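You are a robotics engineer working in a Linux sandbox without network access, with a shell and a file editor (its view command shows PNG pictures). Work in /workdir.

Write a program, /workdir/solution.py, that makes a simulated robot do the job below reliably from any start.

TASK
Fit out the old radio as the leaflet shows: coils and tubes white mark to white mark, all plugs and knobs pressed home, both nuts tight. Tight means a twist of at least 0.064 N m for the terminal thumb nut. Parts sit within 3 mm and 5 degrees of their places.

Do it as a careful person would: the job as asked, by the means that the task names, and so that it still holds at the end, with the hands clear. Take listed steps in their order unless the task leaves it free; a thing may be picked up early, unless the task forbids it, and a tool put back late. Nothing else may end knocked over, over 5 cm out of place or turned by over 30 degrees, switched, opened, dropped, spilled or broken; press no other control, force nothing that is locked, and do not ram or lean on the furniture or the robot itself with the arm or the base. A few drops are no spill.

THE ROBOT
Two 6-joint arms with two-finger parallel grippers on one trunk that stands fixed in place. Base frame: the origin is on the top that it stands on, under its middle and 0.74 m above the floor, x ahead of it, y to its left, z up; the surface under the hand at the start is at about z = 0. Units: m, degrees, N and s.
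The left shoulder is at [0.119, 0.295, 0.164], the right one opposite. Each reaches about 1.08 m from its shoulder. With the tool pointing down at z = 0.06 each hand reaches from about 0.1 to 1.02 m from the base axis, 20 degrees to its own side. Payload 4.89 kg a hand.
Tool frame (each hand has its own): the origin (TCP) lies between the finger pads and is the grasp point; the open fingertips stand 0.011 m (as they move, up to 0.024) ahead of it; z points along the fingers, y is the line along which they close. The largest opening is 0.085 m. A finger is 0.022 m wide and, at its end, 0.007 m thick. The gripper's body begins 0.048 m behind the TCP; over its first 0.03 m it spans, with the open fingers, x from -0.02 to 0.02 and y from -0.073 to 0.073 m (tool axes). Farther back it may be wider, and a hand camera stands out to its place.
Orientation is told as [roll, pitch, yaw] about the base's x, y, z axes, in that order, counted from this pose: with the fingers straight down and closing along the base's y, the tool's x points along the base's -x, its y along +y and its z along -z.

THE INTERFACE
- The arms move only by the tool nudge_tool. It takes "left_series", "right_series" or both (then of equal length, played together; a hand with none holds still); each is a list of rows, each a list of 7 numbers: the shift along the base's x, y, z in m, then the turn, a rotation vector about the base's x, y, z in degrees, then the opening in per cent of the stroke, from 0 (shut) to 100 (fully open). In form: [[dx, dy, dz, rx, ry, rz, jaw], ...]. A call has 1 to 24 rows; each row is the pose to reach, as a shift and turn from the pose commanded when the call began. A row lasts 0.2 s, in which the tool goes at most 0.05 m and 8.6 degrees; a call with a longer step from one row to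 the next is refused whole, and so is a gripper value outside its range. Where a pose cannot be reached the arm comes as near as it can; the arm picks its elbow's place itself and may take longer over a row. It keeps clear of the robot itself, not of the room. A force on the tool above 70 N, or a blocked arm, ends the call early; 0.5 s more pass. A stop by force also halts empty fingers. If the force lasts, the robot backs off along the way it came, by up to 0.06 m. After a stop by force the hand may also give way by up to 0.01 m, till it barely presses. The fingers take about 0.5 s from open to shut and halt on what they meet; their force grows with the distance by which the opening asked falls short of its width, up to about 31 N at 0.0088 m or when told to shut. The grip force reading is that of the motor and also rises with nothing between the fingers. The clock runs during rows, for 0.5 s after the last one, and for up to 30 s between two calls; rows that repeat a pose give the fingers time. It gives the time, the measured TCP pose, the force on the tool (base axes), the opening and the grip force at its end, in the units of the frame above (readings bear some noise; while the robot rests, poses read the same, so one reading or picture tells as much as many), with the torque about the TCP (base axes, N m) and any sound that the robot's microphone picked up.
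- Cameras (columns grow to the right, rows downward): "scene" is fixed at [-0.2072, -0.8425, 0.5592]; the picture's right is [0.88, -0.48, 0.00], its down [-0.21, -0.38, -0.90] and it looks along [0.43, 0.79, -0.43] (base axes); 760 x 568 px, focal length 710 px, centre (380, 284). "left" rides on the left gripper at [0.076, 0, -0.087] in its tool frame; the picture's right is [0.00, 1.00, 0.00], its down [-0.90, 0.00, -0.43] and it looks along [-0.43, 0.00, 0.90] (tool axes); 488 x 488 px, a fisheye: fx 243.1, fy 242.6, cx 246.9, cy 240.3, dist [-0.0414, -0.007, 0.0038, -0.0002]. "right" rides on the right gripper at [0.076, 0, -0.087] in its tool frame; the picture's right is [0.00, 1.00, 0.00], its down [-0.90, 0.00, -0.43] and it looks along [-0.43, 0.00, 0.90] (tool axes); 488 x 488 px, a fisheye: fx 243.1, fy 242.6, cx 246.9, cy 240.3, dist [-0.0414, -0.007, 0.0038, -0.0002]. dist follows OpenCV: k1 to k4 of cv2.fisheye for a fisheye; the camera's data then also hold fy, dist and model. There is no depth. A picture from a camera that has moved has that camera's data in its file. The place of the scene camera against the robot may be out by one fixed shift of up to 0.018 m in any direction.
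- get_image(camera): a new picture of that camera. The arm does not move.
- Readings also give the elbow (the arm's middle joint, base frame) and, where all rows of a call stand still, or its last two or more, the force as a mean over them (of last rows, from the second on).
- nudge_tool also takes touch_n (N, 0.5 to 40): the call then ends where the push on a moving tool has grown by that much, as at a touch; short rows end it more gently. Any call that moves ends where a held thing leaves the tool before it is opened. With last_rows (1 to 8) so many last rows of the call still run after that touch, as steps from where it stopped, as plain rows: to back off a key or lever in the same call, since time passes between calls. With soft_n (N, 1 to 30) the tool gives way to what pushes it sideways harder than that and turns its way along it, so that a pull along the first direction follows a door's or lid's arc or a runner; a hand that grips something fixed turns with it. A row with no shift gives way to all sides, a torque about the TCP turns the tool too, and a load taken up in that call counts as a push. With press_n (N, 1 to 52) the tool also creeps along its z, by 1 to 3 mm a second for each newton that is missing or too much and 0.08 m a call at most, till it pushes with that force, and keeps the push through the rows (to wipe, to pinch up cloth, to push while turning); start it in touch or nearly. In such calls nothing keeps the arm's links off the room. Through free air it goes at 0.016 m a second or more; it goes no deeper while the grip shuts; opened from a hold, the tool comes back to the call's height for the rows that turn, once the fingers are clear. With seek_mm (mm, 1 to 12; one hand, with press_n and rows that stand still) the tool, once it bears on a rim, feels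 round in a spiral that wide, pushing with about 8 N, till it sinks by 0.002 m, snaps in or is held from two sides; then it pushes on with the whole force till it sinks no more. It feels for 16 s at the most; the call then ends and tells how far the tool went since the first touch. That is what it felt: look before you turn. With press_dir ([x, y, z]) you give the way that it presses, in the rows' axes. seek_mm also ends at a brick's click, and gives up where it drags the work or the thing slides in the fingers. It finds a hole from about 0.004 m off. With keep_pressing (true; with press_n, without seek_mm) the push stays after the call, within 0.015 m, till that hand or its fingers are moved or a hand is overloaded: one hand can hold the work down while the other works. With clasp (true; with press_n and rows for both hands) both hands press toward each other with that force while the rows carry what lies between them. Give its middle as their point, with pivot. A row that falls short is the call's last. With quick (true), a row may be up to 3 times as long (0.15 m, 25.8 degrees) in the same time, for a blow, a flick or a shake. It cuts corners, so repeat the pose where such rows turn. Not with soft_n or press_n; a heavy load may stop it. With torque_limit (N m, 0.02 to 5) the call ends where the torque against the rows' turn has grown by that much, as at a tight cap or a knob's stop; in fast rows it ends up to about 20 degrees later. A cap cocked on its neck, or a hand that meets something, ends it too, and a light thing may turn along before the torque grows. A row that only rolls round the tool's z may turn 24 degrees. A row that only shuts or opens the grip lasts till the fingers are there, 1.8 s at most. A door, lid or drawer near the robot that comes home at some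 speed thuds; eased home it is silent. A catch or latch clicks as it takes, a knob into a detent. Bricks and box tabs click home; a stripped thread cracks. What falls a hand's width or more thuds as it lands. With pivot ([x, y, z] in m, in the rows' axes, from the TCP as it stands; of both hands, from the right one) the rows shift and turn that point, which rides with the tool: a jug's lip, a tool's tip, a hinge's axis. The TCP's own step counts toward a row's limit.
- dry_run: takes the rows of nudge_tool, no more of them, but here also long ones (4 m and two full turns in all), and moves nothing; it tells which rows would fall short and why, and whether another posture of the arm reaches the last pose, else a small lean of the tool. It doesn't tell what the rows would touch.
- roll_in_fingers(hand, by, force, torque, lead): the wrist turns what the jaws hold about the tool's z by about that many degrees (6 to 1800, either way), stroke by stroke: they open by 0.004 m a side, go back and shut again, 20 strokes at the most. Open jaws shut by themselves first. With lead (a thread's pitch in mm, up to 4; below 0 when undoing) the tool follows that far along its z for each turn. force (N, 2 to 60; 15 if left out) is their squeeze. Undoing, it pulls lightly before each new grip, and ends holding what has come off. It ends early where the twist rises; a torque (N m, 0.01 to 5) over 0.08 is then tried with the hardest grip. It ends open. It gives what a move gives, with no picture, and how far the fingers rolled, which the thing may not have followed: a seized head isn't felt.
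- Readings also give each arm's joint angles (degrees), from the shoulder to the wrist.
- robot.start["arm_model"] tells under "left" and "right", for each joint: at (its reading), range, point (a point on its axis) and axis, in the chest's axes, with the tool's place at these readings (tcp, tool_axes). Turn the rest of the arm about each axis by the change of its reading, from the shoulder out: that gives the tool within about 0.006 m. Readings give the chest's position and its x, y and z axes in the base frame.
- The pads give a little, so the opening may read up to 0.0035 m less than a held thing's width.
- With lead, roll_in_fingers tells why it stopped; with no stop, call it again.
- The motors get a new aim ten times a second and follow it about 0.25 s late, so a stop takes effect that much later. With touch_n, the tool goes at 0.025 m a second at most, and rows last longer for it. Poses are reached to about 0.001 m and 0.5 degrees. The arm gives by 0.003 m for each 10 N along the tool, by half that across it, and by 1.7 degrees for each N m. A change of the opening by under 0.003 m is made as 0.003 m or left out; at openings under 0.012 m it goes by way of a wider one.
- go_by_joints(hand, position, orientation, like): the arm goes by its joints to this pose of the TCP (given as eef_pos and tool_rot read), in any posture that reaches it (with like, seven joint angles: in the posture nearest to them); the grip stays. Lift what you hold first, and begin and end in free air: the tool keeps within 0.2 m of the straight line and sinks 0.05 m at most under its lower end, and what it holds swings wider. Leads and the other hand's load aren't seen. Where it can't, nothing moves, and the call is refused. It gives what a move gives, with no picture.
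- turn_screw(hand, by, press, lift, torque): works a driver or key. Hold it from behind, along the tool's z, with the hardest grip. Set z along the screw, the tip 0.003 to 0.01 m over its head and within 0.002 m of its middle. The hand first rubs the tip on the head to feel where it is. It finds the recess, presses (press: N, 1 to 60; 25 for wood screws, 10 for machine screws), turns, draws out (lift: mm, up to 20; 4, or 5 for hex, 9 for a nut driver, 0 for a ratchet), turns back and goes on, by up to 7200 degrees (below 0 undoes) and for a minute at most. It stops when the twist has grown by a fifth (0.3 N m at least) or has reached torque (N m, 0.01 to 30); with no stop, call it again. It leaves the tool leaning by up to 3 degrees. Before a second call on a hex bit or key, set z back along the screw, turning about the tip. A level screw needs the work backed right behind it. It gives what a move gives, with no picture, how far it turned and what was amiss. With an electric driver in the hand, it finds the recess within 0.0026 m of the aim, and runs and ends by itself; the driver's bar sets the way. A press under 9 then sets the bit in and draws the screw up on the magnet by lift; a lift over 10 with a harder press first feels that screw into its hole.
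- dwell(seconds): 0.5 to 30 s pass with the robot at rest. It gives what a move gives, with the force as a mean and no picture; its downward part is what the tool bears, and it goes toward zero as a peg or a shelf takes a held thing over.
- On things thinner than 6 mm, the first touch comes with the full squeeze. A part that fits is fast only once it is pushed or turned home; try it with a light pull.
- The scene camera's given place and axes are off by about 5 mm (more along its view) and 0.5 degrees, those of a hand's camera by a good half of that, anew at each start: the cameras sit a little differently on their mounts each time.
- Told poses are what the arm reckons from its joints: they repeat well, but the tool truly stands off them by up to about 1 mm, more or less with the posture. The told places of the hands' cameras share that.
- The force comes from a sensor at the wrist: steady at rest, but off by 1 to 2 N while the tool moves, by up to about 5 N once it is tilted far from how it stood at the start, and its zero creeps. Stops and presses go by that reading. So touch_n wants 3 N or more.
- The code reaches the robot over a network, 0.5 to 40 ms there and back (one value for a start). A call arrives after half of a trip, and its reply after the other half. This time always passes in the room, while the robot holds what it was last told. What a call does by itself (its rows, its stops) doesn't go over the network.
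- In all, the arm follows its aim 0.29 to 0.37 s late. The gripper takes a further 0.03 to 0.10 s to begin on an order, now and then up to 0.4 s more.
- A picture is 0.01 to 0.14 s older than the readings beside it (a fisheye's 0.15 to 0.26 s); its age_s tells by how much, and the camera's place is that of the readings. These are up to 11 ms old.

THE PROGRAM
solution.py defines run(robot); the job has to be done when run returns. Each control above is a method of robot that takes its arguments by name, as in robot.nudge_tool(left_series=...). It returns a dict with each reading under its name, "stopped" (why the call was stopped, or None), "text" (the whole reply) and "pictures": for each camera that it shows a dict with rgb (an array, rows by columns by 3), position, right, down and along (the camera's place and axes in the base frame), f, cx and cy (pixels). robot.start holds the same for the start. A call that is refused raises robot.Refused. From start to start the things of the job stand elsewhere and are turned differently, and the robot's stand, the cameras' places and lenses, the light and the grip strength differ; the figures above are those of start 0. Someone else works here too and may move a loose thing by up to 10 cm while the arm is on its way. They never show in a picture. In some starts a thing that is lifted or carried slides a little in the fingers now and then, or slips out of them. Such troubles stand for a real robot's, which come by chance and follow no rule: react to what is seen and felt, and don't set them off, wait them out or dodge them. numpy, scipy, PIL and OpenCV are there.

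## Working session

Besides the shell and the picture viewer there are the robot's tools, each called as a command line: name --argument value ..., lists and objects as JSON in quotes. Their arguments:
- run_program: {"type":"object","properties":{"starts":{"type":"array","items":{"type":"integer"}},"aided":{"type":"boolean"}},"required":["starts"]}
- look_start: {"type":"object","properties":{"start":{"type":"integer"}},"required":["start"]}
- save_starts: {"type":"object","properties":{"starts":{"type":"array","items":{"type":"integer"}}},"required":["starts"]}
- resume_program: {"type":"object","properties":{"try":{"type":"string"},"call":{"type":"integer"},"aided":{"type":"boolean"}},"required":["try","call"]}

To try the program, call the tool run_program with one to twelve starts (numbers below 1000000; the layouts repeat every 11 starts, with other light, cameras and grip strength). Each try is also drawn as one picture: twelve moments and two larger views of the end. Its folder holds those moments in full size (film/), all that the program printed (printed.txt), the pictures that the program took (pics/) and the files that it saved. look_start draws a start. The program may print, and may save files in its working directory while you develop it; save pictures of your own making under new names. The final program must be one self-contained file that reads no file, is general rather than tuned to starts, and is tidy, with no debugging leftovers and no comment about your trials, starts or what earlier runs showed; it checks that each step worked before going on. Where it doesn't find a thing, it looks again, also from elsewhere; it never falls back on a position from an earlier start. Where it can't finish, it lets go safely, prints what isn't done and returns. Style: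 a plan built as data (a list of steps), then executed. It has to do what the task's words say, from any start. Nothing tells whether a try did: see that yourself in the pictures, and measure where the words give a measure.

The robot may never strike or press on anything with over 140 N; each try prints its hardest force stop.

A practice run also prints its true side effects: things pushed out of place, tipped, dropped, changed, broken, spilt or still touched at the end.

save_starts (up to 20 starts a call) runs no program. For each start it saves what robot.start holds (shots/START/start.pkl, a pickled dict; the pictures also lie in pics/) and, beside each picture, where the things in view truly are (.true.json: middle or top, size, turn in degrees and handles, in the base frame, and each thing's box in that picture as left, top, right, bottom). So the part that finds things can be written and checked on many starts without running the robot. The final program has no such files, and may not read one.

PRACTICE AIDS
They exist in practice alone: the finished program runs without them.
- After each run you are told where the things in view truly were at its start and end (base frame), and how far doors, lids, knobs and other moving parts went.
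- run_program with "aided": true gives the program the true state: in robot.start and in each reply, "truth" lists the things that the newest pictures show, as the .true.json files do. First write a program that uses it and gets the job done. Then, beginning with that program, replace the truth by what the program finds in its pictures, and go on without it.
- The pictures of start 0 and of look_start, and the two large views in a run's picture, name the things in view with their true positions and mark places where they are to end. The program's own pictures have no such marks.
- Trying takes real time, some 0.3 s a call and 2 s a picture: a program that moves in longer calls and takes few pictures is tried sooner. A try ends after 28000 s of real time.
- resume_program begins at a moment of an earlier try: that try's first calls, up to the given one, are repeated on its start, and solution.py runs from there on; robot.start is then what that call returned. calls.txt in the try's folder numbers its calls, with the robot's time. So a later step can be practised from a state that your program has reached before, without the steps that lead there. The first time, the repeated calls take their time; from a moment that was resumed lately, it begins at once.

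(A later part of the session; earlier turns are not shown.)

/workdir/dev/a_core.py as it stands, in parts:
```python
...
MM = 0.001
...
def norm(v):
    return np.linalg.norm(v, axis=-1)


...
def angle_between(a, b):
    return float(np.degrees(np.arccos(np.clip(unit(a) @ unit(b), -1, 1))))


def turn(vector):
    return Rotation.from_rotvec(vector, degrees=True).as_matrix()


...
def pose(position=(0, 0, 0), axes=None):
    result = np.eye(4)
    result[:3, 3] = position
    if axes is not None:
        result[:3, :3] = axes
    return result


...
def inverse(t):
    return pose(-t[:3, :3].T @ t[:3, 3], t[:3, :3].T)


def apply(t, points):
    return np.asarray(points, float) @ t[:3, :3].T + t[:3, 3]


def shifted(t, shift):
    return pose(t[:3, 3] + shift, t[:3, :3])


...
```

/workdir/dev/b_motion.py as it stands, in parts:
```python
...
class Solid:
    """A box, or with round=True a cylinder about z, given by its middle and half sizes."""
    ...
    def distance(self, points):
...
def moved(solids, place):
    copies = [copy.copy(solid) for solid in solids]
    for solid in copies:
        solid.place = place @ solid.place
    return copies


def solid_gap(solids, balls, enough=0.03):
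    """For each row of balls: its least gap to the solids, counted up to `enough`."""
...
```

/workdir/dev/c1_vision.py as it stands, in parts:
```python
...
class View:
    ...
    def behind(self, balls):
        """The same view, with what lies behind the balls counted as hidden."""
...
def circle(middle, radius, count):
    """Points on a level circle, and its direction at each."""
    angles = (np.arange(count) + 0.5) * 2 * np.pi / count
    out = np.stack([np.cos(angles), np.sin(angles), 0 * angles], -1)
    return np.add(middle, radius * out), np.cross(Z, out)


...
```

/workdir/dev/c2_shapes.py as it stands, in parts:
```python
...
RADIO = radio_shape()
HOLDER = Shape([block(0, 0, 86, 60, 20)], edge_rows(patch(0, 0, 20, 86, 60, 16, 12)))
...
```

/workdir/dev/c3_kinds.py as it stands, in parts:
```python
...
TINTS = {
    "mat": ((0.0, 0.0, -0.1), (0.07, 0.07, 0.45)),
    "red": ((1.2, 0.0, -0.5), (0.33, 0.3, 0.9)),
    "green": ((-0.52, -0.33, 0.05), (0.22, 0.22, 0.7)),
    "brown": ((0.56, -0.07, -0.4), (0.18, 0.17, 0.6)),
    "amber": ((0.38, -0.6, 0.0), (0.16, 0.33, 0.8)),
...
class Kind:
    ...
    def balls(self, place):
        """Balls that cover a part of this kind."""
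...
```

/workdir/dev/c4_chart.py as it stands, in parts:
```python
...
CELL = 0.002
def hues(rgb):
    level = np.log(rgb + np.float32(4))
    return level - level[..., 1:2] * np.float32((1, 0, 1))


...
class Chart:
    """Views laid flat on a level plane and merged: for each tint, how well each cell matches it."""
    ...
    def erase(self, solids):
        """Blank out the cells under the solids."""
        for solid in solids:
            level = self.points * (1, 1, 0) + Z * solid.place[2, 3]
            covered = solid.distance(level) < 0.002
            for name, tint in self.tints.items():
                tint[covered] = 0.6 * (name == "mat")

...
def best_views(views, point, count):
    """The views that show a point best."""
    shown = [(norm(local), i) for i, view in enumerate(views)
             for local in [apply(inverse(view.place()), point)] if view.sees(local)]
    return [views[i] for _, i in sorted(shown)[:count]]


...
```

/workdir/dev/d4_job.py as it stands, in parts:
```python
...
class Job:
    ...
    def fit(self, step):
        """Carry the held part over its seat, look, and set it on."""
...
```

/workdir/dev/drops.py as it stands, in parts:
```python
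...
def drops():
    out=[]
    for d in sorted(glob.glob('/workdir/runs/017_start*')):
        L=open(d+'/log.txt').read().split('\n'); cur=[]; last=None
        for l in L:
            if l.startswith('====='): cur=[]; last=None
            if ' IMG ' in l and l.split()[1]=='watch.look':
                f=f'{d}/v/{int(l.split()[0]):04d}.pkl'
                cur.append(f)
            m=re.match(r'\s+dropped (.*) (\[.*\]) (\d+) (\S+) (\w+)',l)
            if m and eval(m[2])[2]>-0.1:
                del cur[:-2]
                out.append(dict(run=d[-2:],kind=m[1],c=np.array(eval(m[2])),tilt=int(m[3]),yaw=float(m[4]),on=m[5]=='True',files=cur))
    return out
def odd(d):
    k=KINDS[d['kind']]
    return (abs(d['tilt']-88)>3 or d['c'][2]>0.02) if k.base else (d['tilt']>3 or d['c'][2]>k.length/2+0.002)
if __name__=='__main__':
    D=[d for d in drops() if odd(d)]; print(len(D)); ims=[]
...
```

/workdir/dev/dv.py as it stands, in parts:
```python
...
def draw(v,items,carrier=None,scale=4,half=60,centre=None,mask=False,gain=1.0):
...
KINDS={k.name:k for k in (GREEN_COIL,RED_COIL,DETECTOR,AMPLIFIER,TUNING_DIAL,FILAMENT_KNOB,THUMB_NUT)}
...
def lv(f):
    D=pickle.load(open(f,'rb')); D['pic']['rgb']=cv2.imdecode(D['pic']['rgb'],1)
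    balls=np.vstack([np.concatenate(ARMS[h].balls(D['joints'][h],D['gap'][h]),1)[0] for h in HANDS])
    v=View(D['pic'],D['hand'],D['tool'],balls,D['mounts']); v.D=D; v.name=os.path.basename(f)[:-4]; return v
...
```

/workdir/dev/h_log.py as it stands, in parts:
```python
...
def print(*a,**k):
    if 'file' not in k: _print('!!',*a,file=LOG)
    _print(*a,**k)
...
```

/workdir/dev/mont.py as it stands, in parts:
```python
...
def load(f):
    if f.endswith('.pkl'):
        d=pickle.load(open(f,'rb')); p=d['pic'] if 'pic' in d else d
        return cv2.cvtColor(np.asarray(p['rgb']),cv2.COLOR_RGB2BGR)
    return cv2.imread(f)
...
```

View /workdir/pics/m1.png

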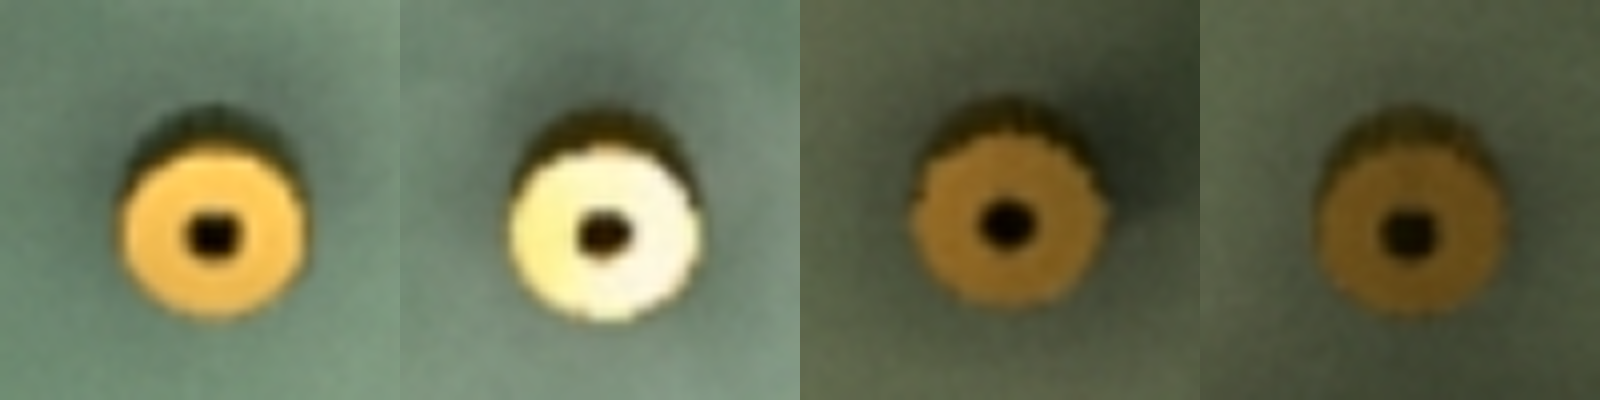

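```bash
cd /workdir/dev; sed -n 552,582p ../runs/017_start44/log.txt | grep -E "IMG|dropped"; sed -i "s/l.split()\[1\]=='watch.look'/l.split()[1].endswith('watch.look')/" drops.py; python3 drops.py
```

```text
427 _run_module_as_main._run_code.fetch.pick.approach.approach.look IMG right
439 _run_module_as_main._run_code.watch.look IMG right
442 _run_module_as_main._run_code.watch.look IMG right
   dropped tuning dial [0.326, -0.153, 0.013] 180 28.0 False
445 _run_module_as_main._run_code.watch.look IMG right
448 _run_module_as_main._run_code.watch.look IMG right
29
0 44 tuning dial [ 0.326 -0.153  0.013] 180 28.0 4
1 44 tuning dial [ 0.367 -0.183  0.021] 131 -172.0 4
2 45 tuning dial [ 0.319 -0.176  0.025] 23 102.0 4
3 45 red coil [ 0.292 -0.036  0.065] 180 -130.0 4
4 45 thumb nut [ 0.416 -0.139  0.031] 0 -161.0 4
5 46 thumb nut [ 0.236 -0.141  0.059] 0 -85.0 4
6 46 tuning dial [ 0.373 -0.124  0.025] 24 132.0 4
7 47 thumb nut [ 0.504 -0.076  0.006] 180 -90.0 4
8 47 amplifier tube [0.431 0.184 0.025] 106 -83.0 4
9 48 tuning dial [ 0.345 -0.079  0.054] 0 103.0 4
10 48 filament knob [0.42  0.065 0.045] 25 3.0 4
11 49 thumb nut [ 0.342 -0.38   0.007] 9 -72.0 4
12 49 green coil [0.38  0.167 0.032] 114 79.0 4
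13 49 thumb nut [ 0.197 -0.191  0.031] 0 -75.0 4
14 49 detector tube [ 0.251 -0.139  0.042] 87 165.0 4
15 49 amplifier tube [ 0.276 -0.003  0.042] 87 3.0 4
16 49 tuning dial [ 0.375 -0.238  0.027] 27 80.0 4
17 49 filament knob [ 0.287 -0.121  0.049] 59 122.0 4
18 50 thumb nut [ 0.282 -0.059  0.031] 0 -164.0 4
19 50 green coil [0.239 0.254 0.04 ] 180 -38.0 4
20 51 thumb nut [ 0.177 -0.172  0.031] 0 163.0 4
21 51 filament knob [ 0.234 -0.088  0.048] 39 -87.0 4
22 51 tuning dial [ 0.227 -0.041  0.054] 32 -50.0 4
23 51 tuning dial [0.248 0.042 0.04 ] 173 160.0 4
24 52 thumb nut [ 0.406 -0.206  0.031] 0 -78.0 4
25 52 tuning dial [ 0.258 -0.14   0.052] 28 -96.0 4
26 53 filament knob [ 0.236 -0.125  0.038] 0 -135.0 4
27 53 tuning dial [ 0.32  -0.022  0.053] 30 -169.0 4
28 54 thumb nut [ 0.274 -0.144  0.031] 0 30.0 4
{'name': 'breadboard radio', 'centre': [0.311, -0.028, 0.033], 'size': [0.36, 0.176, 0.066], 'yaw': -91.0, 'tilt': 0, 'foot_top_z': [0.0, 0.066]}
```

View /workdir/pics/m1.png

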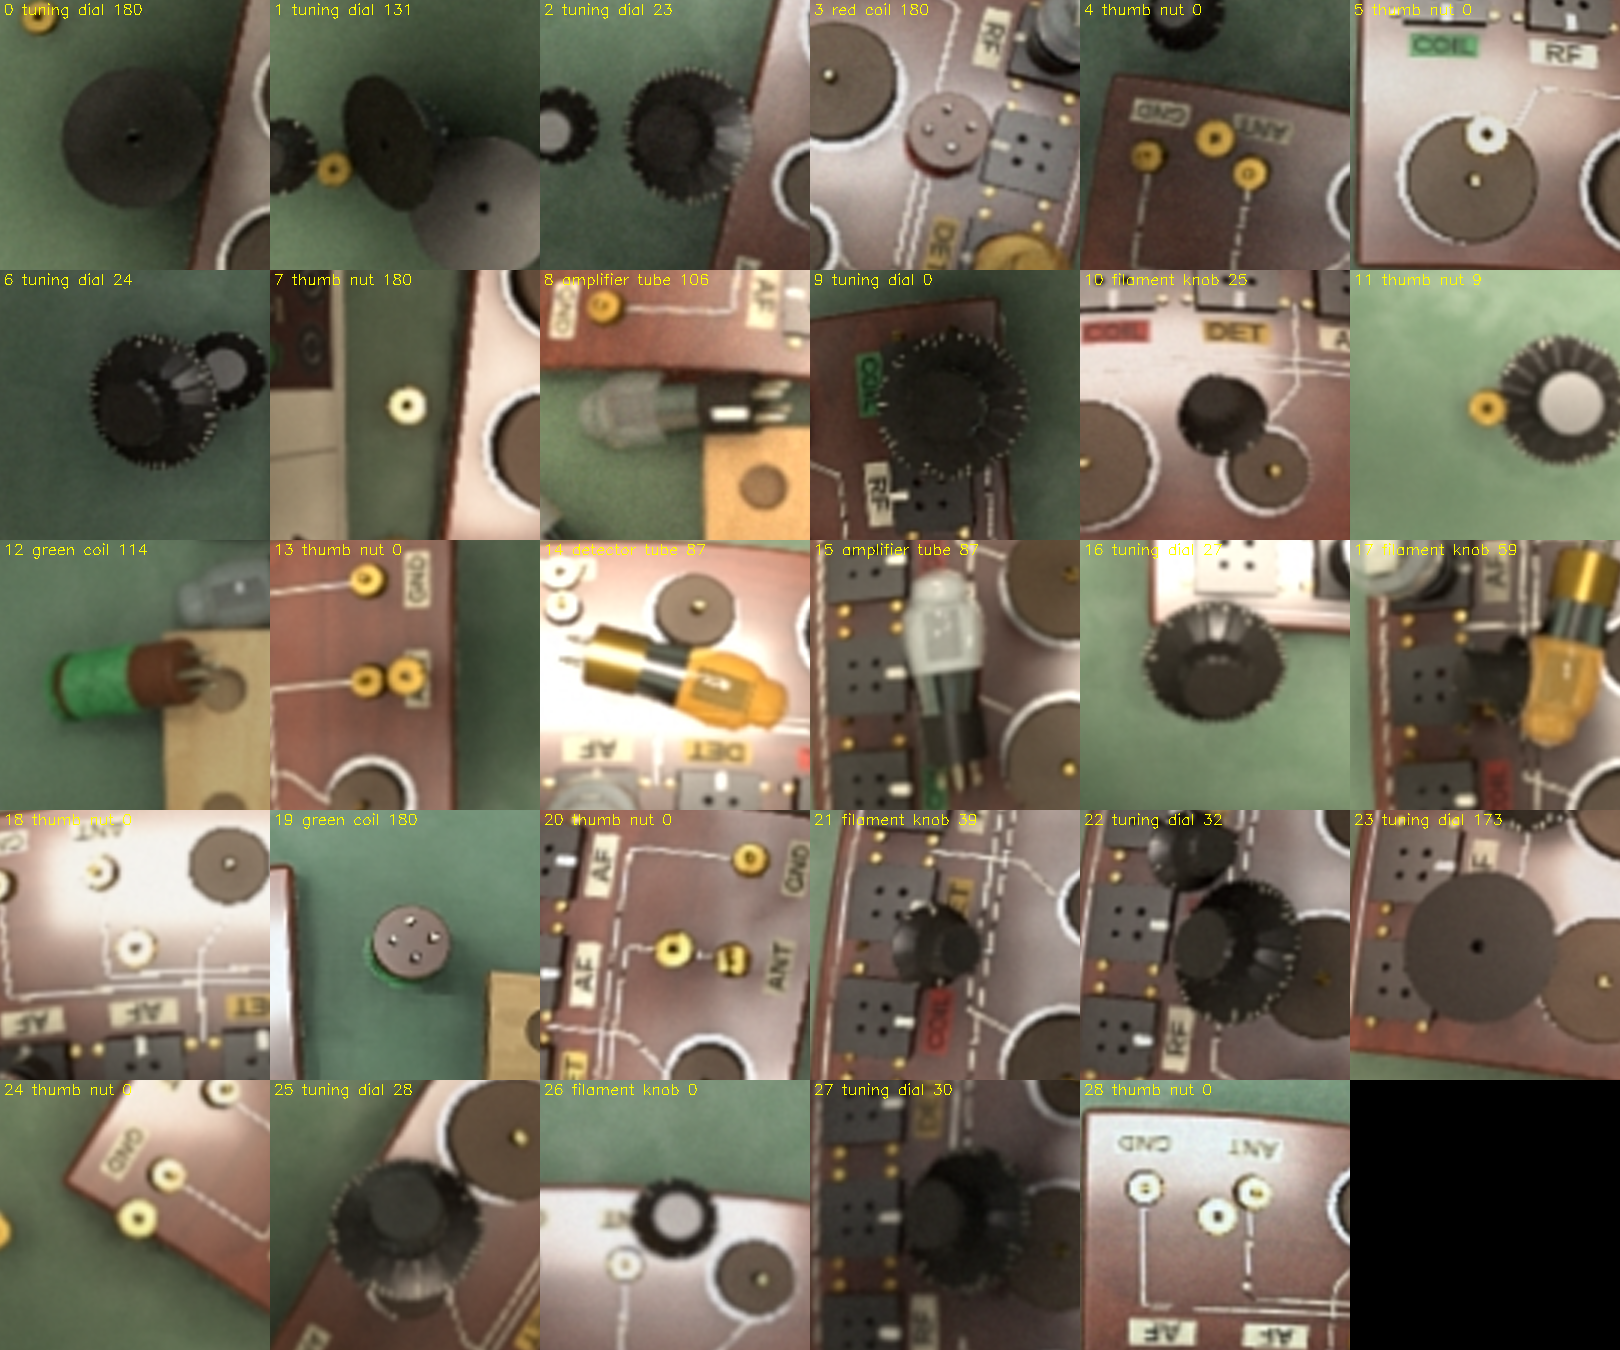

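```bash
cd /workdir/dev; nproc; cat > stray.py <<'EOF'
from drops import *
GRID=2*CELL
def edge_layers(view):
    """For eight directions: how clearly an edge runs that way near each pixel."""
    across, down = (cv2.Sobel(view.tone, cv2.CV_32F, *order, scale=1 / 8) for order in ((1, 0), (0, 1)))
    layers = []
    for angle in np.arange(8) * np.pi / 8:
        cos, sin = np.float32(np.cos(angle)), np.float32(np.sin(angle))
        strength = norm(down * cos - across * sin) - 1.5 * norm(across * cos + down * sin)
        layers.append(cv2.GaussianBlur(cv2.dilate(np.clip(strength / 0.45 - 0.2, 0, 1), np.ones((3, 3))), (0, 0), 0.8))
    return np.where(view.depth > 5, layers, 0.3)

def relief(solids, points):
    """The height of the solids over level points."""
    heights = np.zeros(points.shape[:-1])
    for solid in solids:
        middle, span = solid.place[:3, 3], abs(solid.place[:3, :3]) @ solid.half
        under = (abs(points - middle)[..., :2] < span[:2]).all(-1)
        levels = middle[2] + np.linspace(-span[2], span[2], 30)
        inside = solid.distance(points[under][:, None] * (1, 1, 0) + levels[:, None] * Z) < 1e-6
        heights[under] = np.maximum(heights[under], (inside * levels).max(1, initial=0))
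    return heights

def skin(kind):
    body = kind.shape.bodies[0]
    rings = [(z, r * share) for z, r in zip(body.heights, body.radii) for share in ((1, 0.5) if z in (0, kind.length) else (1,))]
    return np.vstack([circle(Z * z, r, 12)[0] for z, r in rings])

def attitudes(kind):
    tilts = (45, 60, 75, 88, 103, 118, 135, 180) if kind.base else (0, 15, 30, 45, 65, 90, 113, 131, 150, 165, 180)
    step = 15 if kind.base else 25
    return [turn(Z * angle) @ turn(Y * tilt) for tilt in tilts
            for angle in np.linspace(0, 360, int(360 / step * np.sin(np.radians(tilt))) + 1, endpoint=False)]

def guesses(kind, chart, views, solids, count=24):
    ground = relief(solids, chart.points)
    taken = ndimage.maximum_filter(chart.tints["thing"], 7) > 0.6
    taken[1::2] = taken[:, 1::2] = False
    cells = np.argwhere(taken)
    layers = {view: edge_layers(view) for view in views}
    found = []
    tiles = cells[:, 0] // 40 * 100 + cells[:, 1] // 40
    for tile in np.unique(tiles):
        some = cells[tiles == tile]
        spots = chart.points[tuple(some.T)] * (1, 1, 0)
        near = [v for v in best_views(views, spots.mean(0), 4) if norm(v.place()[:3, 3] - spots.mean(0)) < 0.52]
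        if len(near) < 2: continue
        for axes in attitudes(kind):
            place = pose(-axes[:, 2] * kind.length / 2, axes)
            points = apply(place, skin(kind))
            under = np.clip(some[:, None] + np.round(points[:, :2] / CELL).astype(int), 0, np.array(ground.shape) - 1)
            middles = spots + Z * (ground[under[..., 0], under[..., 1]] - points[:, 2]).max(1)[:, None]
            score = 0
            for view in near:
                camera = inverse(view.place())
                edges = kind.shape.edges(apply(inverse(place), view.place()[:3, 3] - middles.mean(0)))
                edges = edges[::len(edges) // 30 + 1]
                local = apply(camera, middles[:, None] + apply(place, edges[:, :3]))
                pixels = view.pixels(local)
                along = view.pixels(local[0] + 1e-4 * edges[:, 3:6] @ (camera @ place)[:3, :3].T) - pixels[0]
                layer = np.round(np.arctan2(along[:, 1], along[:, 0]) * 8 / np.pi).astype(int) % 8
                pixels = np.clip(np.round(pixels).astype(int), 0, len(view.depth) - 1)
                score += layers[view][layer, pixels[..., 1], pixels[..., 0]].mean(1) / len(near)
            for i in np.argsort(-score)[:2]:
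                found.append((score[i], shifted(place, middles[i])))
    best = []
    for score, place in sorted(found, key=lambda entry: -entry[0]):
        if len(best) < count and all(norm(kind.middle(place) - kind.middle(p)) > 0.01 or angle_between(place[:3, 2], p[:3, 2]) > 35 for _, p in best):
            best.append((score, place))
    return best

def setup(d,ALL):
    vs=[lv(f) for f in d['files']]; D=vs[-1].D
    solids=moved(RADIO.bodies,D['radio'])+(moved(HOLDER.bodies,D['holder']) if D['holder'] is not None else [])
    for n,p in D['loose']+D['fitted']: solids+=moved(KINDS[n].shape.bodies,p)
    for e in ALL:
        if e is d: break
        if e['run']==d['run']: solids.append(Solid(pose(e['c']),np.array([0.016,0.016,0.012]) if e['kind']!='thumb nut' else np.array([.008,.008,.005]),True))
    if D['fitted']: vs=[v.behind(np.vstack([KINDS[n].balls(p) for n,p in D['fitted']])) for v in vs]
    chart=Chart(vs,D['mats'],0.02,*((-0.04,-0.68),(0.6,0.6)))
    return vs,solids,chart
def one(i):
    cv2.setNumThreads(1)
    ALL=drops(); d=[d for d in ALL if odd(d)][i]; k=KINDS[d['kind']]; vs,solids,chart=setup(d,ALL); t=time.time()
    G=guesses(k,chart,vs,solids); t1=time.time()-t
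    c=d['c']+(0 if not k.base else 0)
    s=f"{i} {d['kind']} {d['tilt']} t={t1:.0f} "
    s+=' '.join(f"[{j}:{sc:.2f} {norm(k.middle(p)-c)*1000:.0f}mm {angle_between(p[:3,2],Z):.0f}]" for j,(sc,p) in enumerate(G) if j<2 or (norm(k.middle(p)-c)<0.013 and abs(angle_between(p[:3,2],Z)-d['tilt'])<20))
    pickle.dump(G,open(f'/tmp/G{i}.pkl','wb'))
    return s
if __name__=='__main__':
    from multiprocessing import Pool
    for s in Pool(int(os.cpu_count())).imap(one,[int(a) for a in sys.argv[1:]] or range(29)): print(s,flush=True)
EOF
time OMP_NUM_THREADS=1 OPENBLAS_NUM_THREADS=1 timeout 560 python3 stray.py
```

```text
2
0 tuning dial 180 t=12 [0:0.83 4mm 165] [1:0.82 247mm 113]
1 tuning dial 131 t=12 [0:0.83 197mm 131] [1:0.75 230mm 90] [3:0.72 2mm 131]
2 tuning dial 23 t=12 [0:0.81 271mm 90] [1:0.77 254mm 131] [9:0.71 3mm 30]
3 red coil 180 t=27 [0:0.77 8mm 180] [1:0.71 283mm 118]
4 thumb nut 0 t=8 [0:0.97 273mm 131] [1:0.95 68mm 165] [5:0.90 3mm 15]
5 thumb nut 0 t=10 [0:0.92 2mm 15] [1:0.91 2mm 165]
6 tuning dial 24 t=12 [0:0.78 153mm 131] [1:0.76 3mm 30]
7 thumb nut 180 t=9 [0:0.99 1mm 165] [1:0.98 1mm 15]
8 amplifier tube 106 t=24 [0:0.87 339mm 45] [1:0.84 327mm 45] [7:0.78 6mm 103]
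9 tuning dial 0 t=12 [0:0.87 2mm 0] [1:0.78 328mm 131]
10 filament knob 25 t=14 [0:0.90 5mm 150] [1:0.88 9mm 150] [3:0.80 1mm 30]
11 thumb nut 9 t=8 [0:0.95 2mm 15] [1:0.93 2mm 165]
12 green coil 114 t=20 [0:0.78 230mm 135] [1:0.75 247mm 103] [6:0.74 6mm 103]
13 thumb nut 0 t=12 [0:0.97 366mm 131] [1:0.95 356mm 131]
14 detector tube 87 t=31 [0:0.84 7mm 88] [1:0.74 308mm 88]
15 amplifier tube 87 t=30 [0:0.68 139mm 45] [1:0.65 125mm 88]
16 tuning dial 27 t=13 [0:0.77 2mm 30] [1:0.76 222mm 150]
17 filament knob 59 t=14 [0:0.85 12mm 165] [1:0.79 2mm 150] [2:0.79 2mm 65]
18 thumb nut 0 t=10 [0:0.91 169mm 90] [1:0.89 165mm 90] [12:0.86 2mm 15]
19 green coil 180 t=23 [0:0.81 378mm 45] [1:0.81 308mm 88] [21:0.72 7mm 180]
20 thumb nut 0 t=10 [0:0.91 188mm 90] [1:0.89 259mm 113]
21 filament knob 39 t=15 [0:0.85 9mm 165] [1:0.81 2mm 30]
22 tuning dial 32 t=14 [0:0.78 3mm 30] [1:0.78 348mm 180]
23 tuning dial 173 t=16 [0:0.80 2mm 165] [1:0.77 286mm 131] [16:0.69 10mm 165]
24 thumb nut 0 t=9 [0:0.97 68mm 165] [1:0.95 68mm 15] [4:0.92 3mm 15]
25 tuning dial 28 t=13 [0:0.86 305mm 150] [1:0.80 355mm 113] [6:0.74 2mm 30]
26 filament knob 0 t=11 [0:0.93 2mm 0] [1:0.84 5mm 131]
27 tuning dial 30 t=12 [0:0.81 296mm 113] [1:0.74 255mm 165] [2:0.73 3mm 30] [18:0.65 9mm 30]
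28 thumb nut 0 t=10 [0:0.94 2mm 165] [1:0.93 204mm 90] [2:0.93 2mm 15]/workdir/dev/stray.py:63: RuntimeWarning: Mean of empty slice.
  score += layers[view][layer, pixels[..., 1], pixels[..., 0]].mean(1) / len(near)
numpy/_core/_methods.py:136: RuntimeWarning: invalid value encountered in divide
  ret = um.true_divide(
/workdir/dev/stray.py:63: RuntimeWarning: Mean of empty slice.
  score += layers[view][layer, pixels[..., 1], pixels[..., 0]].mean(1) / len(near)
numpy/_core/_methods.py:136: RuntimeWarning: invalid value encountered in divide
  ret = um.true_divide(

real	3m36.003s
user	7m7.390s
sys	0m0.803s
```

```bash
cd /workdir/dev; cat > s2.py <<'EOF'
from stray import *
ALL=drops(); O=[d for d in ALL if odd(d)]; ims=[]
for i in (0,2,4,8,12,13,15,18,19,20,25,27):
    d=O[i]; k=KINDS[d['kind']]; vs=[lv(f) for f in d['files']]; G=pickle.load(open(f'/tmp/G{i}.pkl','rb'))
    for j in ((1,) if i==0 else (0,))+(2,):
        p=G[j][1]; v=best_views(vs,k.middle(p),1)[0]
        o=draw(v,[(k.shape,p)],scale=3,half=45).copy(); cv2.putText(o,f"{i}.{j} {d['kind']} {G[j][0]:.2f}",(3,14),0,0.5,(0,255,255),1); ims.append(o)
cv2.imwrite('/workdir/pics/m1.png',np.vstack([np.hstack(ims[i:i+6]) for i in range(0,len(ims),6)]))
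EOF
python3 s2.py
```

```text
Traceback (most recent call last):
  File "/workdir/dev/s2.py", line 6, in <module>
    p=G[j][1]; v=best_views(vs,k.middle(p),1)[0]
                 ~~~~~~~~~~~~~~~~~~~~~~~~~~~~^^^
IndexError: list index out of range
```

View /workdir/pics/m1.png

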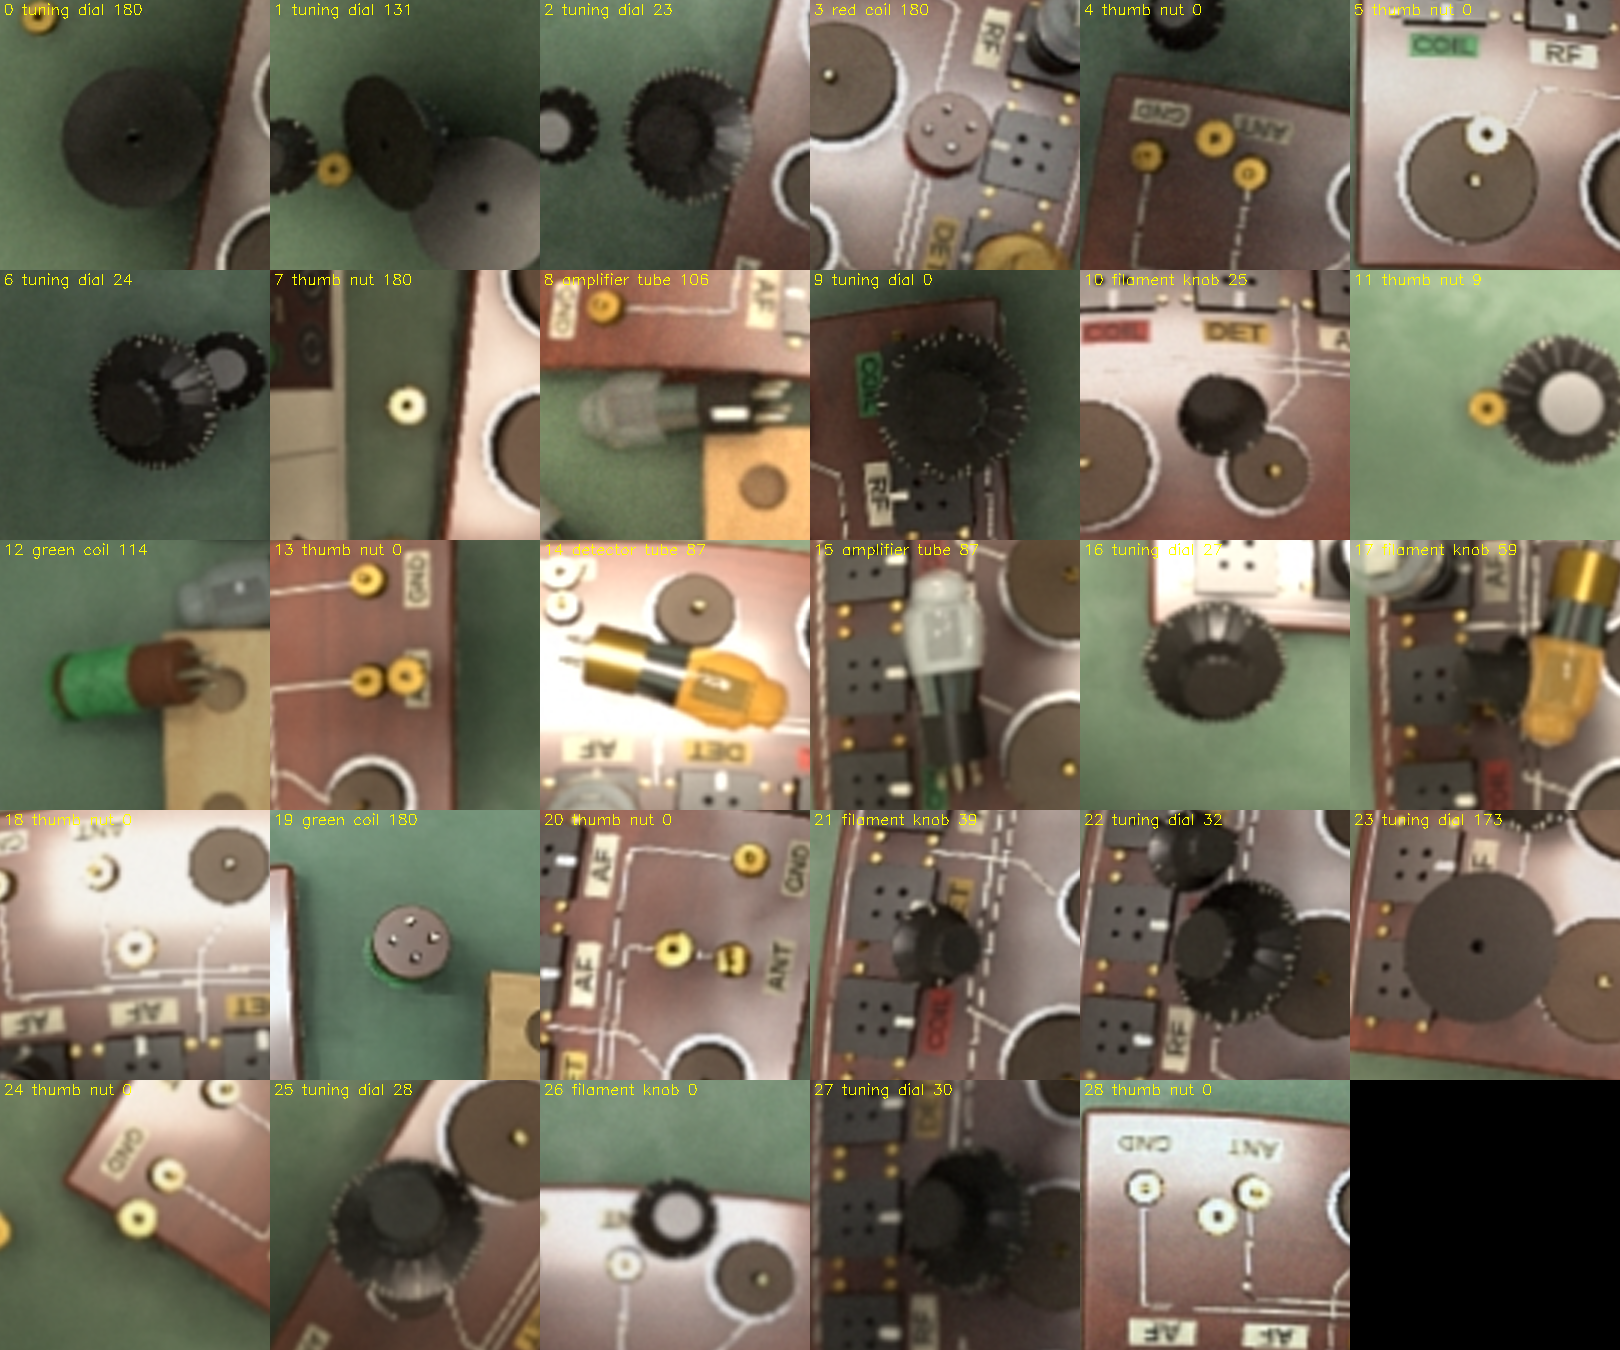

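```bash
cd /workdir/dev; python3 - <<'EOF'
s=open('stray.py').read()
s=s.replace("""        near = [v for v in best_views(views, spots.mean(0), 4) if norm(v.place()[:3, 3] - spots.mean(0)) < 0.52]
""","""        near = [v for v in best_views(views, spots.mean(0), 4) if norm((v.place()[:3, 3] - spots.mean(0))[:2]) < 0.22]
""")
s=s.replace("""    if D['fitted']: vs=[v.behind(np.vstack([KINDS[n].balls(p) for n,p in D['fitted']])) for v in vs]
""","""    vs=[v.behind(np.vstack([KINDS[n].balls(p) for n,p in D['fitted']+D['loose']])) for v in vs] if D['fitted']+D['loose'] else vs
""")
s=s.replace("""    return vs,solids,chart""","""    chart.erase([Solid(pose((0.75,0,0)),np.array((0.2,0.9,0.01)))])
    return vs,solids,chart""")
s=s.replace("""    pickle.dump(G,""","""    R=[]
    for sc,p in G:
        near=best_views(vs,k.middle(p),4)
        q,sup,_=fit(k.shape,p,near,[0.004]*3+[10,10,0],(4,3,2,1.5,1.5))
        gap=solid_gap(solids,np.column_stack([apply(q,skin(k)),np.zeros(len(skin(k)))])[None])[0]; gap=min(gap,apply(q,skin(k))[:,2].min())
        R.append((sup,q,gap,sc))
    R.sort(key=lambda r:-r[0])
    s+='\\n      '+' '.join(f"[{j}:{sup:.2f} {norm(k.middle(p)-c)*1000:.0f}mm {angle_between(p[:3,2],Z):.0f} g{gap*1000:.0f}]" for j,(sup,p,gap,sc) in enumerate(R[:6]))
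    pickle.dump(R,open(f'/tmp/R{i}.pkl','wb'))
    pickle.dump(G,""")
open('stray.py','w').write(s)
EOF
time OMP_NUM_THREADS=1 OPENBLAS_NUM_THREADS=1 timeout 560 python3 stray.py 2>&1 | grep -v -i -E "warning|score \+=|ret = "
```

```text
0 tuning dial 180 t=5 [0:0.83 4mm 165] [1:0.77 202mm 165]
      [0:0.76 1mm 180 g0] [1:0.55 189mm 91 g-1] [2:0.54 204mm 140 g-1] [3:0.50 203mm 167 g-1] [4:0.49 179mm 92 g-3] [5:0.48 208mm 138 g-1]
1 tuning dial 131 t=6 [0:0.75 185mm 150] [1:0.75 224mm 113] [5:0.72 2mm 131]
      [0:0.59 233mm 73 g-10] [1:0.59 2mm 132 g0] [2:0.54 239mm 89 g0] [3:0.53 247mm 157 g-3] [4:0.49 242mm 130 g-4] [5:0.48 219mm 149 g1]
2 tuning dial 23 t=6 [0:0.72 157mm 131] [1:0.72 133mm 65] [4:0.71 3mm 30]
      [0:0.54 150mm 132 g-6] [1:0.52 2mm 25 g-3] [2:0.51 133mm 62 g2] [3:0.50 132mm 62 g1] [4:0.50 19mm 152 g-8] [5:0.50 135mm 113 g-0]
3 red coil 180 t=13 [0:0.77 8mm 180] [1:0.70 264mm 135]
      [0:0.67 9mm 178 g-2] [1:0.53 83mm 175 g-6] [2:0.48 23mm 42 g-2] [3:0.47 132mm 78 g-7] [4:0.45 93mm 175 g-6] [5:0.42 115mm 76 g-1]
4 thumb nut 0 t=5 [0:0.95 68mm 165] [1:0.90 3mm 15]
      [0:0.72 1mm 166 g-2] [1:0.70 2mm 27 g-1] [2:0.67 2mm 16 g-2] [3:0.65 90mm 83 g-6] [4:0.65 69mm 157 g-3] [5:0.65 89mm 88 g-5]
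5 thumb nut 0 t=4 [0:0.93 225mm 90] [1:0.92 225mm 90] [2:0.92 2mm 15]
      [0:0.83 2mm 172 g0] [1:0.83 2mm 7 g1] [2:0.79 227mm 0 g-3] [3:0.74 3mm 161 g-1] [4:0.73 3mm 22 g-1] [5:0.73 2mm 20 g-1]
6 tuning dial 24 t=7 [0:0.84 153mm 131] [1:0.83 222mm 65] [6:0.76 3mm 30]
      [0:0.58 201mm 75 g-2] [1:0.56 219mm 72 g-3] [2:0.55 21mm 153 g-10] [3:0.52 202mm 117 g0] [4:0.52 181mm 65 g4] [5:0.51 185mm 127 g-1]
7 thumb nut 180 t=6 [0:0.99 1mm 165] [1:0.98 1mm 15]
      [0:0.91 2mm 7 g-2] [1:0.90 1mm 173 g-1] [2:0.87 2mm 13 g-2] [3:0.86 2mm 11 g-2] [4:0.84 2mm 168 g-2] [5:0.73 3mm 32 g-3]
8 amplifier tube 106 t=15 [0:0.78 6mm 103] [1:0.73 15mm 88]
      [0:0.63 6mm 103 g0] [1:0.48 148mm 77 g2] [2:0.47 204mm 76 g-8] [3:0.46 132mm 70 g-0] [4:0.46 231mm 65 g-2] [5:0.46 243mm 74 g-3]
9 tuning dial 0 t=5 [0:0.87 2mm 0] [1:0.81 209mm 131]
      [0:0.61 2mm 0 g-1] [1:0.54 149mm 167 g-1] [2:0.53 197mm 149 g-2] [3:0.51 181mm 67 g-5] [4:0.48 202mm 156 g-2] [5:0.47 181mm 7 g-4]
10 filament knob 25 t=7 [0:0.90 5mm 150] [1:0.88 9mm 150] [5:0.80 1mm 30]
      [0:0.63 2mm 26 g-3] [1:0.59 10mm 144 g-2] [2:0.56 12mm 152 g-5] [3:0.55 9mm 155 g-4] [4:0.55 120mm 95 g-7] [5:0.52 116mm 135 g-1]
11 thumb nut 9 t=3 [0:0.86 201mm 65] [1:0.85 201mm 113]
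      [0:0.76 201mm 117 g-7] [1:0.75 201mm 65 g-7] [2:0.70 187mm 153 g-2] [3:0.66 187mm 136 g-1] [4:0.63 187mm 29 g-2] [5:0.59 187mm 70 g-5]
12 green coil 114 t=10 [0:0.73 6mm 103] [1:0.68 190mm 103]
      [0:0.58 6mm 109 g1] [1:0.44 231mm 100 g4] [2:0.43 180mm 95 g-0] [3:0.42 230mm 59 g0] [4:0.42 181mm 102 g-2] [5:0.41 169mm 120 g-4]
13 thumb nut 0 t=4 [0:0.90 203mm 90] [1:0.88 92mm 165]
      [0:0.72 50mm 174 g-4] [1:0.63 51mm 1 g-4] [2:0.63 92mm 130 g-3] [3:0.62 99mm 158 g-2] [4:0.62 94mm 113 g-5] [5:0.61 92mm 168 g-1]
14 detector tube 87 t=13 [0:0.84 7mm 88] [1:0.74 238mm 45]
      [0:0.80 6mm 86 g-0] [1:0.79 6mm 84 g-3] [2:0.53 14mm 107 g6] [3:0.44 235mm 135 g3] [4:0.44 248mm 123 g11] [5:0.43 263mm 132 g2]
15 amplifier tube 87 t=16 [0:0.78 5mm 88] [1:0.71 199mm 45] [21:0.65 13mm 75] [22:0.65 9mm 75]
      [0:0.67 6mm 87 g-1] [1:0.58 9mm 78 g-1] [2:0.49 208mm 137 g-1] [3:0.46 7mm 82 g-1] [4:0.45 137mm 44 g-1] [5:0.45 116mm 44 g-5]
16 tuning dial 27 t=6 [0:0.77 226mm 165] [1:0.77 2mm 30]
      [0:0.53 24mm 164 g-10] [1:0.53 166mm 154 g-3] [2:0.51 152mm 134 g-0] [3:0.50 1mm 29 g-1] [4:0.48 135mm 120 g-3] [5:0.48 213mm 152 g-0]
17 filament knob 59 t=7 [0:0.85 12mm 165] [1:0.79 2mm 150] [2:0.79 2mm 65]
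      [0:0.66 1mm 61 g1] [1:0.58 22mm 121 g-3] [2:0.56 12mm 125 g-2] [3:0.55 65mm 121 g-2] [4:0.55 6mm 46 g2] [5:0.52 10mm 138 g-2]
18 thumb nut 0 t=4 [0:0.92 173mm 90] [1:0.89 165mm 165] [10:0.86 2mm 15]
      [0:0.71 1mm 14 g-1] [1:0.69 58mm 93 g-6] [2:0.68 2mm 25 g-2] [3:0.68 2mm 22 g-2] [4:0.67 1mm 165 g-2] [5:0.66 76mm 179 g-4]
19 green coil 180 t=12 [0:0.72 7mm 180] [1:0.72 230mm 118]
      [0:0.62 4mm 178 g2] [1:0.52 249mm 56 g-2] [2:0.51 239mm 59 g-1] [3:0.50 232mm 119 g0] [4:0.49 247mm 78 g1] [5:0.49 232mm 45 g-0]
20 thumb nut 0 t=5 [0:0.91 191mm 90] [1:0.88 195mm 131] [15:0.82 2mm 0]
      [0:0.69 3mm 169 g-4] [1:0.68 50mm 91 g-5] [2:0.67 54mm 9 g-1] [3:0.67 1mm 9 g0] [4:0.65 90mm 92 g-3] [5:0.64 90mm 88 g-2]
21 filament knob 39 t=7 [0:0.85 9mm 165] [1:0.81 2mm 30] [18:0.69 9mm 30]
      [0:0.64 2mm 40 g-2] [1:0.56 10mm 134 g-1] [2:0.56 54mm 99 g-4] [3:0.56 11mm 163 g-3] [4:0.55 174mm 105 g1] [5:0.53 58mm 118 g-4]
22 tuning dial 32 t=7 [0:0.78 3mm 30] [1:0.76 4mm 150] [18:0.67 3mm 45]
      [0:0.62 3mm 31 g-3] [1:0.55 241mm 107 g-1] [2:0.55 233mm 141 g-1] [3:0.53 229mm 150 g2] [4:0.51 127mm 110 g-3] [5:0.49 128mm 146 g-0]
23 tuning dial 173 t=7 [0:0.80 2mm 165] [1:0.77 236mm 165] [10:0.69 10mm 165]
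      [0:0.71 1mm 171 g1] [1:0.70 1mm 173 g2] [2:0.59 262mm 136 g-2] [3:0.59 252mm 142 g-1] [4:0.58 249mm 153 g5] [5:0.53 191mm 162 g-2]
24 thumb nut 0 t=4 [0:0.97 68mm 165] [1:0.95 68mm 15] [4:0.92 3mm 15]
      [0:0.85 72mm 8 g-3] [1:0.85 72mm 15 g-3] [2:0.81 1mm 15 g-1] [3:0.80 1mm 9 g-1] [4:0.80 1mm 166 g-2] [5:0.78 1mm 14 g-1]
25 tuning dial 28 t=6 [0:0.74 2mm 30] [1:0.67 6mm 150]
      [0:0.51 102mm 135 g5] [1:0.49 1mm 29 g-2] [2:0.45 121mm 153 g1] [3:0.44 90mm 94 g-8] [4:0.44 66mm 136 g-3] [5:0.44 147mm 156 g-3]
26 filament knob 0 t=5 [0:0.93 2mm 0] [1:0.84 5mm 131]
      [0:0.66 0mm 4 g-1] [1:0.52 9mm 154 g-9] [2:0.52 5mm 134 g-6] [3:0.52 6mm 135 g-6] [4:0.52 97mm 96 g-6] [5:0.52 86mm 87 g-2]
27 tuning dial 30 t=6 [0:0.73 3mm 30] [1:0.68 5mm 150] [5:0.65 9mm 30]
      [0:0.46 64mm 117 g-1] [1:0.45 69mm 87 g-1] [2:0.45 66mm 130 g0] [3:0.43 52mm 146 g-2] [4:0.43 67mm 96 g1] [5:0.41 0mm 30 g0]
28 thumb nut 0 t=4 [0:0.94 2mm 165] [1:0.93 2mm 15]
      [0:0.79 2mm 169 g-3] [1:0.74 64mm 86 g-6] [2:0.73 3mm 25 g-2] [3:0.72 61mm 99 g-7] [4:0.72 2mm 11 g0] [5:0.71 3mm 23 g-1]
real	1m55.343s
user	3m46.697s
sys	0m0.766s
```

```bash
cd /workdir/dev; python3 - <<'EOF'
s=open('stray.py').read()
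s=s.replace("def guesses(kind, chart, views, solids, count=24):","""def paint(kind):
    u, v = np.mgrid[-42:43:6, :1].reshape(2, -1) if kind.base else np.mgrid[-3:4, -3:4].reshape(2, -1) * kind.shape.bodies[0].half[0] / MM / 3.5
    points = (np.column_stack([v, v, u]) * MM + Z * kind.length / 2) if kind.base else np.column_stack([u, v, 0 * u + 5]) * MM
    return [(name, points[region(u, v)]) for name, region, _ in kind.look if name not in ("mat", "thing")]

def tint_layers(view, mat, kind):
    colour = hues(cv2.GaussianBlur(view.rgb, (0, 0), 0.8))[..., [0, 2, 1]] - np.float32(mat)
    return {name: np.where(view.depth > 5, np.exp(-0.25 * (((colour - TINTS[name][0]) / TINTS[name][1]) ** 2).sum(-1)), 0.3) for name, _ in paint(kind)}

def colour_score(kind, place, middles, view, tints):
    score = 0
    for name, points in paint(kind):
        pixels = np.clip(np.round(view.pixels(apply(inverse(view.place()), middles[:, None] + apply(place, points)))).astype(int), 0, 487)
        score += tints[name][pixels[..., 1], pixels[..., 0]].mean(1) / len(tints)
    return score

def guesses(kind, chart, views, solids, tints, count=24):""")
s=s.replace("""            for i in np.argsort(-score)[:2]:""","""                score += 0.5 * colour_score(kind, place, middles, view, tints[view]) / len(near)
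            for i in np.argsort(-score)[:2]:""")
s=s.replace("    G=guesses(k,chart,vs,solids)","    tints={v:tint_layers(v,vs[-1].D['mats'][v.hand],k) for v in vs}\n    G=guesses(k,chart,vs,solids,tints)")
s=s.replace("R.append((sup,q,gap,sc))","col=np.mean([colour_score(k,q,np.zeros((1,3)),v,tints[v])[0] for v in near]); R.append((sup,q,gap,col))")
s=s.replace("R.sort(key=lambda r:-r[0])","R.sort(key=lambda r:-r[0]-0.5*r[3]+30*max(0,abs(r[2])-0.002))")
s=s.replace("[{j}:{sup:.2f} ","[{sup:.2f} c{sc:.2f} ")
s=s.replace("enumerate(R[:6])","enumerate(R[:2]+[r for r in R[2:] if norm(k.middle(r[1])-c)>0.03][:2])")
s=s.replace("""    s+=' '.join(f"[{j}:{sc:.2f}""","""    s+=0*' '.join(f"[{j}:{sc:.2f}""").replace("s+='\\n      '+","s+=")
open('stray.py','w').write(s)
EOF
time OMP_NUM_THREADS=1 OPENBLAS_NUM_THREADS=1 timeout 560 python3 stray.py 2>&1 | grep -v -i -E "warning|score \+=|ret = "
```

```text
0 tuning dial 180 t=8 [0.76 c0.67 1mm 180 g0] [0.76 c0.67 1mm 179 g1] [0.47 c0.36 215mm 149 g-0] [0.44 c0.40 202mm 118 g-0]
1 tuning dial 131 t=9 [0.59 c0.64 2mm 132 g0] [0.40 c0.51 226mm 124 g-1] [0.48 c0.33 219mm 149 g1] [0.46 c0.34 240mm 151 g-2]
2 tuning dial 23 t=10 [0.52 c0.76 2mm 25 g-3] [0.36 c0.77 18mm 125 g-3] [0.46 c0.46 151mm 152 g-0] [0.42 c0.51 168mm 156 g0]
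3 red coil 180 t=16 [0.67 c0.27 9mm 178 g-2] [0.44 c0.49 130mm 104 g-2] [0.40 c0.52 263mm 39 g-1] [0.44 c0.44 107mm 88 g2]
4 thumb nut 0 t=7 [0.57 c0.76 114mm 90 g1] [0.54 c0.78 114mm 97 g-2] [0.56 c0.63 111mm 23 g-2] [0.49 c0.77 116mm 124 g-1]
5 thumb nut 0 t=6 [0.80 c0.86 228mm 1 g-3] [0.72 c0.87 226mm 171 g-5] [0.66 c0.81 222mm 147 g-2] [0.64 c0.85 154mm 120 g-3]
6 tuning dial 24 t=10 [0.51 c0.74 2mm 27 g-2] [0.46 c0.69 23mm 135 g-1] [0.47 c0.49 196mm 67 g-2] [0.49 c0.41 175mm 113 g-1]
7 thumb nut 180 t=9 [0.91 c0.68 2mm 7 g-2] [0.90 c0.68 1mm 173 g-1] [0.61 c0.75 159mm 123 g-2] [0.59 c0.76 161mm 66 g-1]
8 amplifier tube 106 t=20 [0.63 c0.83 6mm 103 g0] [0.45 c0.87 9mm 95 g-1] [0.37 c0.82 30mm 50 g-2] [0.46 c0.67 243mm 74 g-3]
9 tuning dial 0 t=8 [0.61 c0.82 2mm 0 g-1] [0.37 c0.80 11mm 28 g0] [0.47 c0.53 201mm 156 g-2] [0.42 c0.50 209mm 143 g2]
10 filament knob 25 t=12 [0.63 c0.71 2mm 26 g-3] [0.60 c0.74 10mm 144 g-3] [0.48 c0.82 147mm 100 g-1] [0.44 c0.66 147mm 116 g1]
11 thumb nut 9 t=4 [0.70 c0.66 187mm 153 g-2] [0.66 c0.65 187mm 136 g-1] [0.63 c0.66 187mm 29 g-2] [0.59 c0.69 187mm 99 g-2]
12 green coil 114 t=13 [0.58 c0.79 6mm 109 g1] [0.38 c0.84 10mm 87 g-1] [0.43 c0.30 230mm 59 g-0] [0.40 c0.33 191mm 45 g1]
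13 thumb nut 0 t=7 [0.61 c0.72 118mm 145 g-3] [0.57 c0.72 117mm 36 g-1] [0.56 c0.72 117mm 165 g-2] [0.72 c0.49 50mm 174 g-4]
14 detector tube 87 t=18 [0.79 c1.20 6mm 85 g-1] [0.37 c1.69 33mm 176 g-4] [0.35 c1.40 34mm 46 g0] [0.36 c1.22 30mm 140 g0]
15 amplifier tube 87 t=22 [0.67 c0.79 6mm 87 g-1] [0.58 c0.81 9mm 78 g-1] [0.37 c0.82 34mm 42 g-1] [0.30 c0.81 38mm 48 g1]
16 tuning dial 27 t=10 [0.50 c0.77 1mm 29 g-1] [0.47 c0.78 5mm 31 g3] [0.45 c0.63 214mm 98 g1] [0.48 c0.56 196mm 128 g-2]
17 filament knob 59 t=12 [0.66 c0.71 1mm 61 g1] [0.56 c0.67 12mm 125 g-2] [0.47 c0.70 147mm 112 g-1] [0.46 c0.73 148mm 114 g0]
18 thumb nut 0 t=7 [0.64 c0.76 59mm 94 g-4] [0.71 c0.37 1mm 14 g-1] [0.53 c0.67 58mm 46 g-0] [0.59 c0.70 69mm 87 g-4]
19 green coil 180 t=16 [0.62 c0.26 4mm 178 g2] [0.44 c0.40 212mm 70 g-1] [0.49 c0.27 222mm 44 g-0] [0.54 c0.15 247mm 54 g-1]
20 thumb nut 0 t=9 [0.64 c0.66 90mm 88 g-2] [0.65 c0.67 90mm 92 g-3] [0.67 c0.55 54mm 9 g-1] [0.62 c0.68 81mm 74 g-3]
21 filament knob 39 t=12 [0.64 c0.68 2mm 40 g-2] [0.56 c0.75 10mm 134 g-1] [0.55 c0.65 174mm 105 g1] [0.49 c0.72 138mm 150 g-1]
22 tuning dial 32 t=12 [0.62 c0.72 3mm 31 g-3] [0.46 c0.76 3mm 120 g-1] [0.46 c0.62 58mm 96 g-2] [0.41 c0.68 51mm 114 g0]
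23 tuning dial 173 t=11 [0.71 c0.62 1mm 171 g1] [0.70 c0.62 1mm 173 g2] [0.59 c0.41 252mm 142 g-1] [0.44 c0.68 162mm 84 g1]
24 thumb nut 0 t=6 [0.85 c0.85 72mm 8 g-3] [0.85 c0.85 72mm 15 g-3] [0.74 c0.85 69mm 170 g-0] [0.78 c0.84 70mm 165 g-4]
25 tuning dial 28 t=10 [0.49 c0.77 1mm 29 g-2] [0.46 c0.77 2mm 30 g1] [0.40 c0.66 113mm 131 g-3] [0.44 c0.53 105mm 46 g-1]
26 filament knob 0 t=8 [0.66 c0.64 0mm 4 g-1] [0.39 c0.81 233mm 116 g-1] [0.44 c0.69 230mm 159 g1] [0.41 c0.68 189mm 157 g-1]
27 tuning dial 30 t=10 [0.41 c0.73 0mm 30 g0] [0.41 c0.70 7mm 33 g-0] [0.33 c0.66 45mm 92 g2]
28 thumb nut 0 t=7 [0.64 c0.80 99mm 143 g-1] [0.67 c0.81 97mm 108 g-3] [0.62 c0.81 99mm 37 g-2] [0.62 c0.81 99mm 165 g-1]
real	2m47.425s
user	5m29.717s
sys	0m0.956s
```

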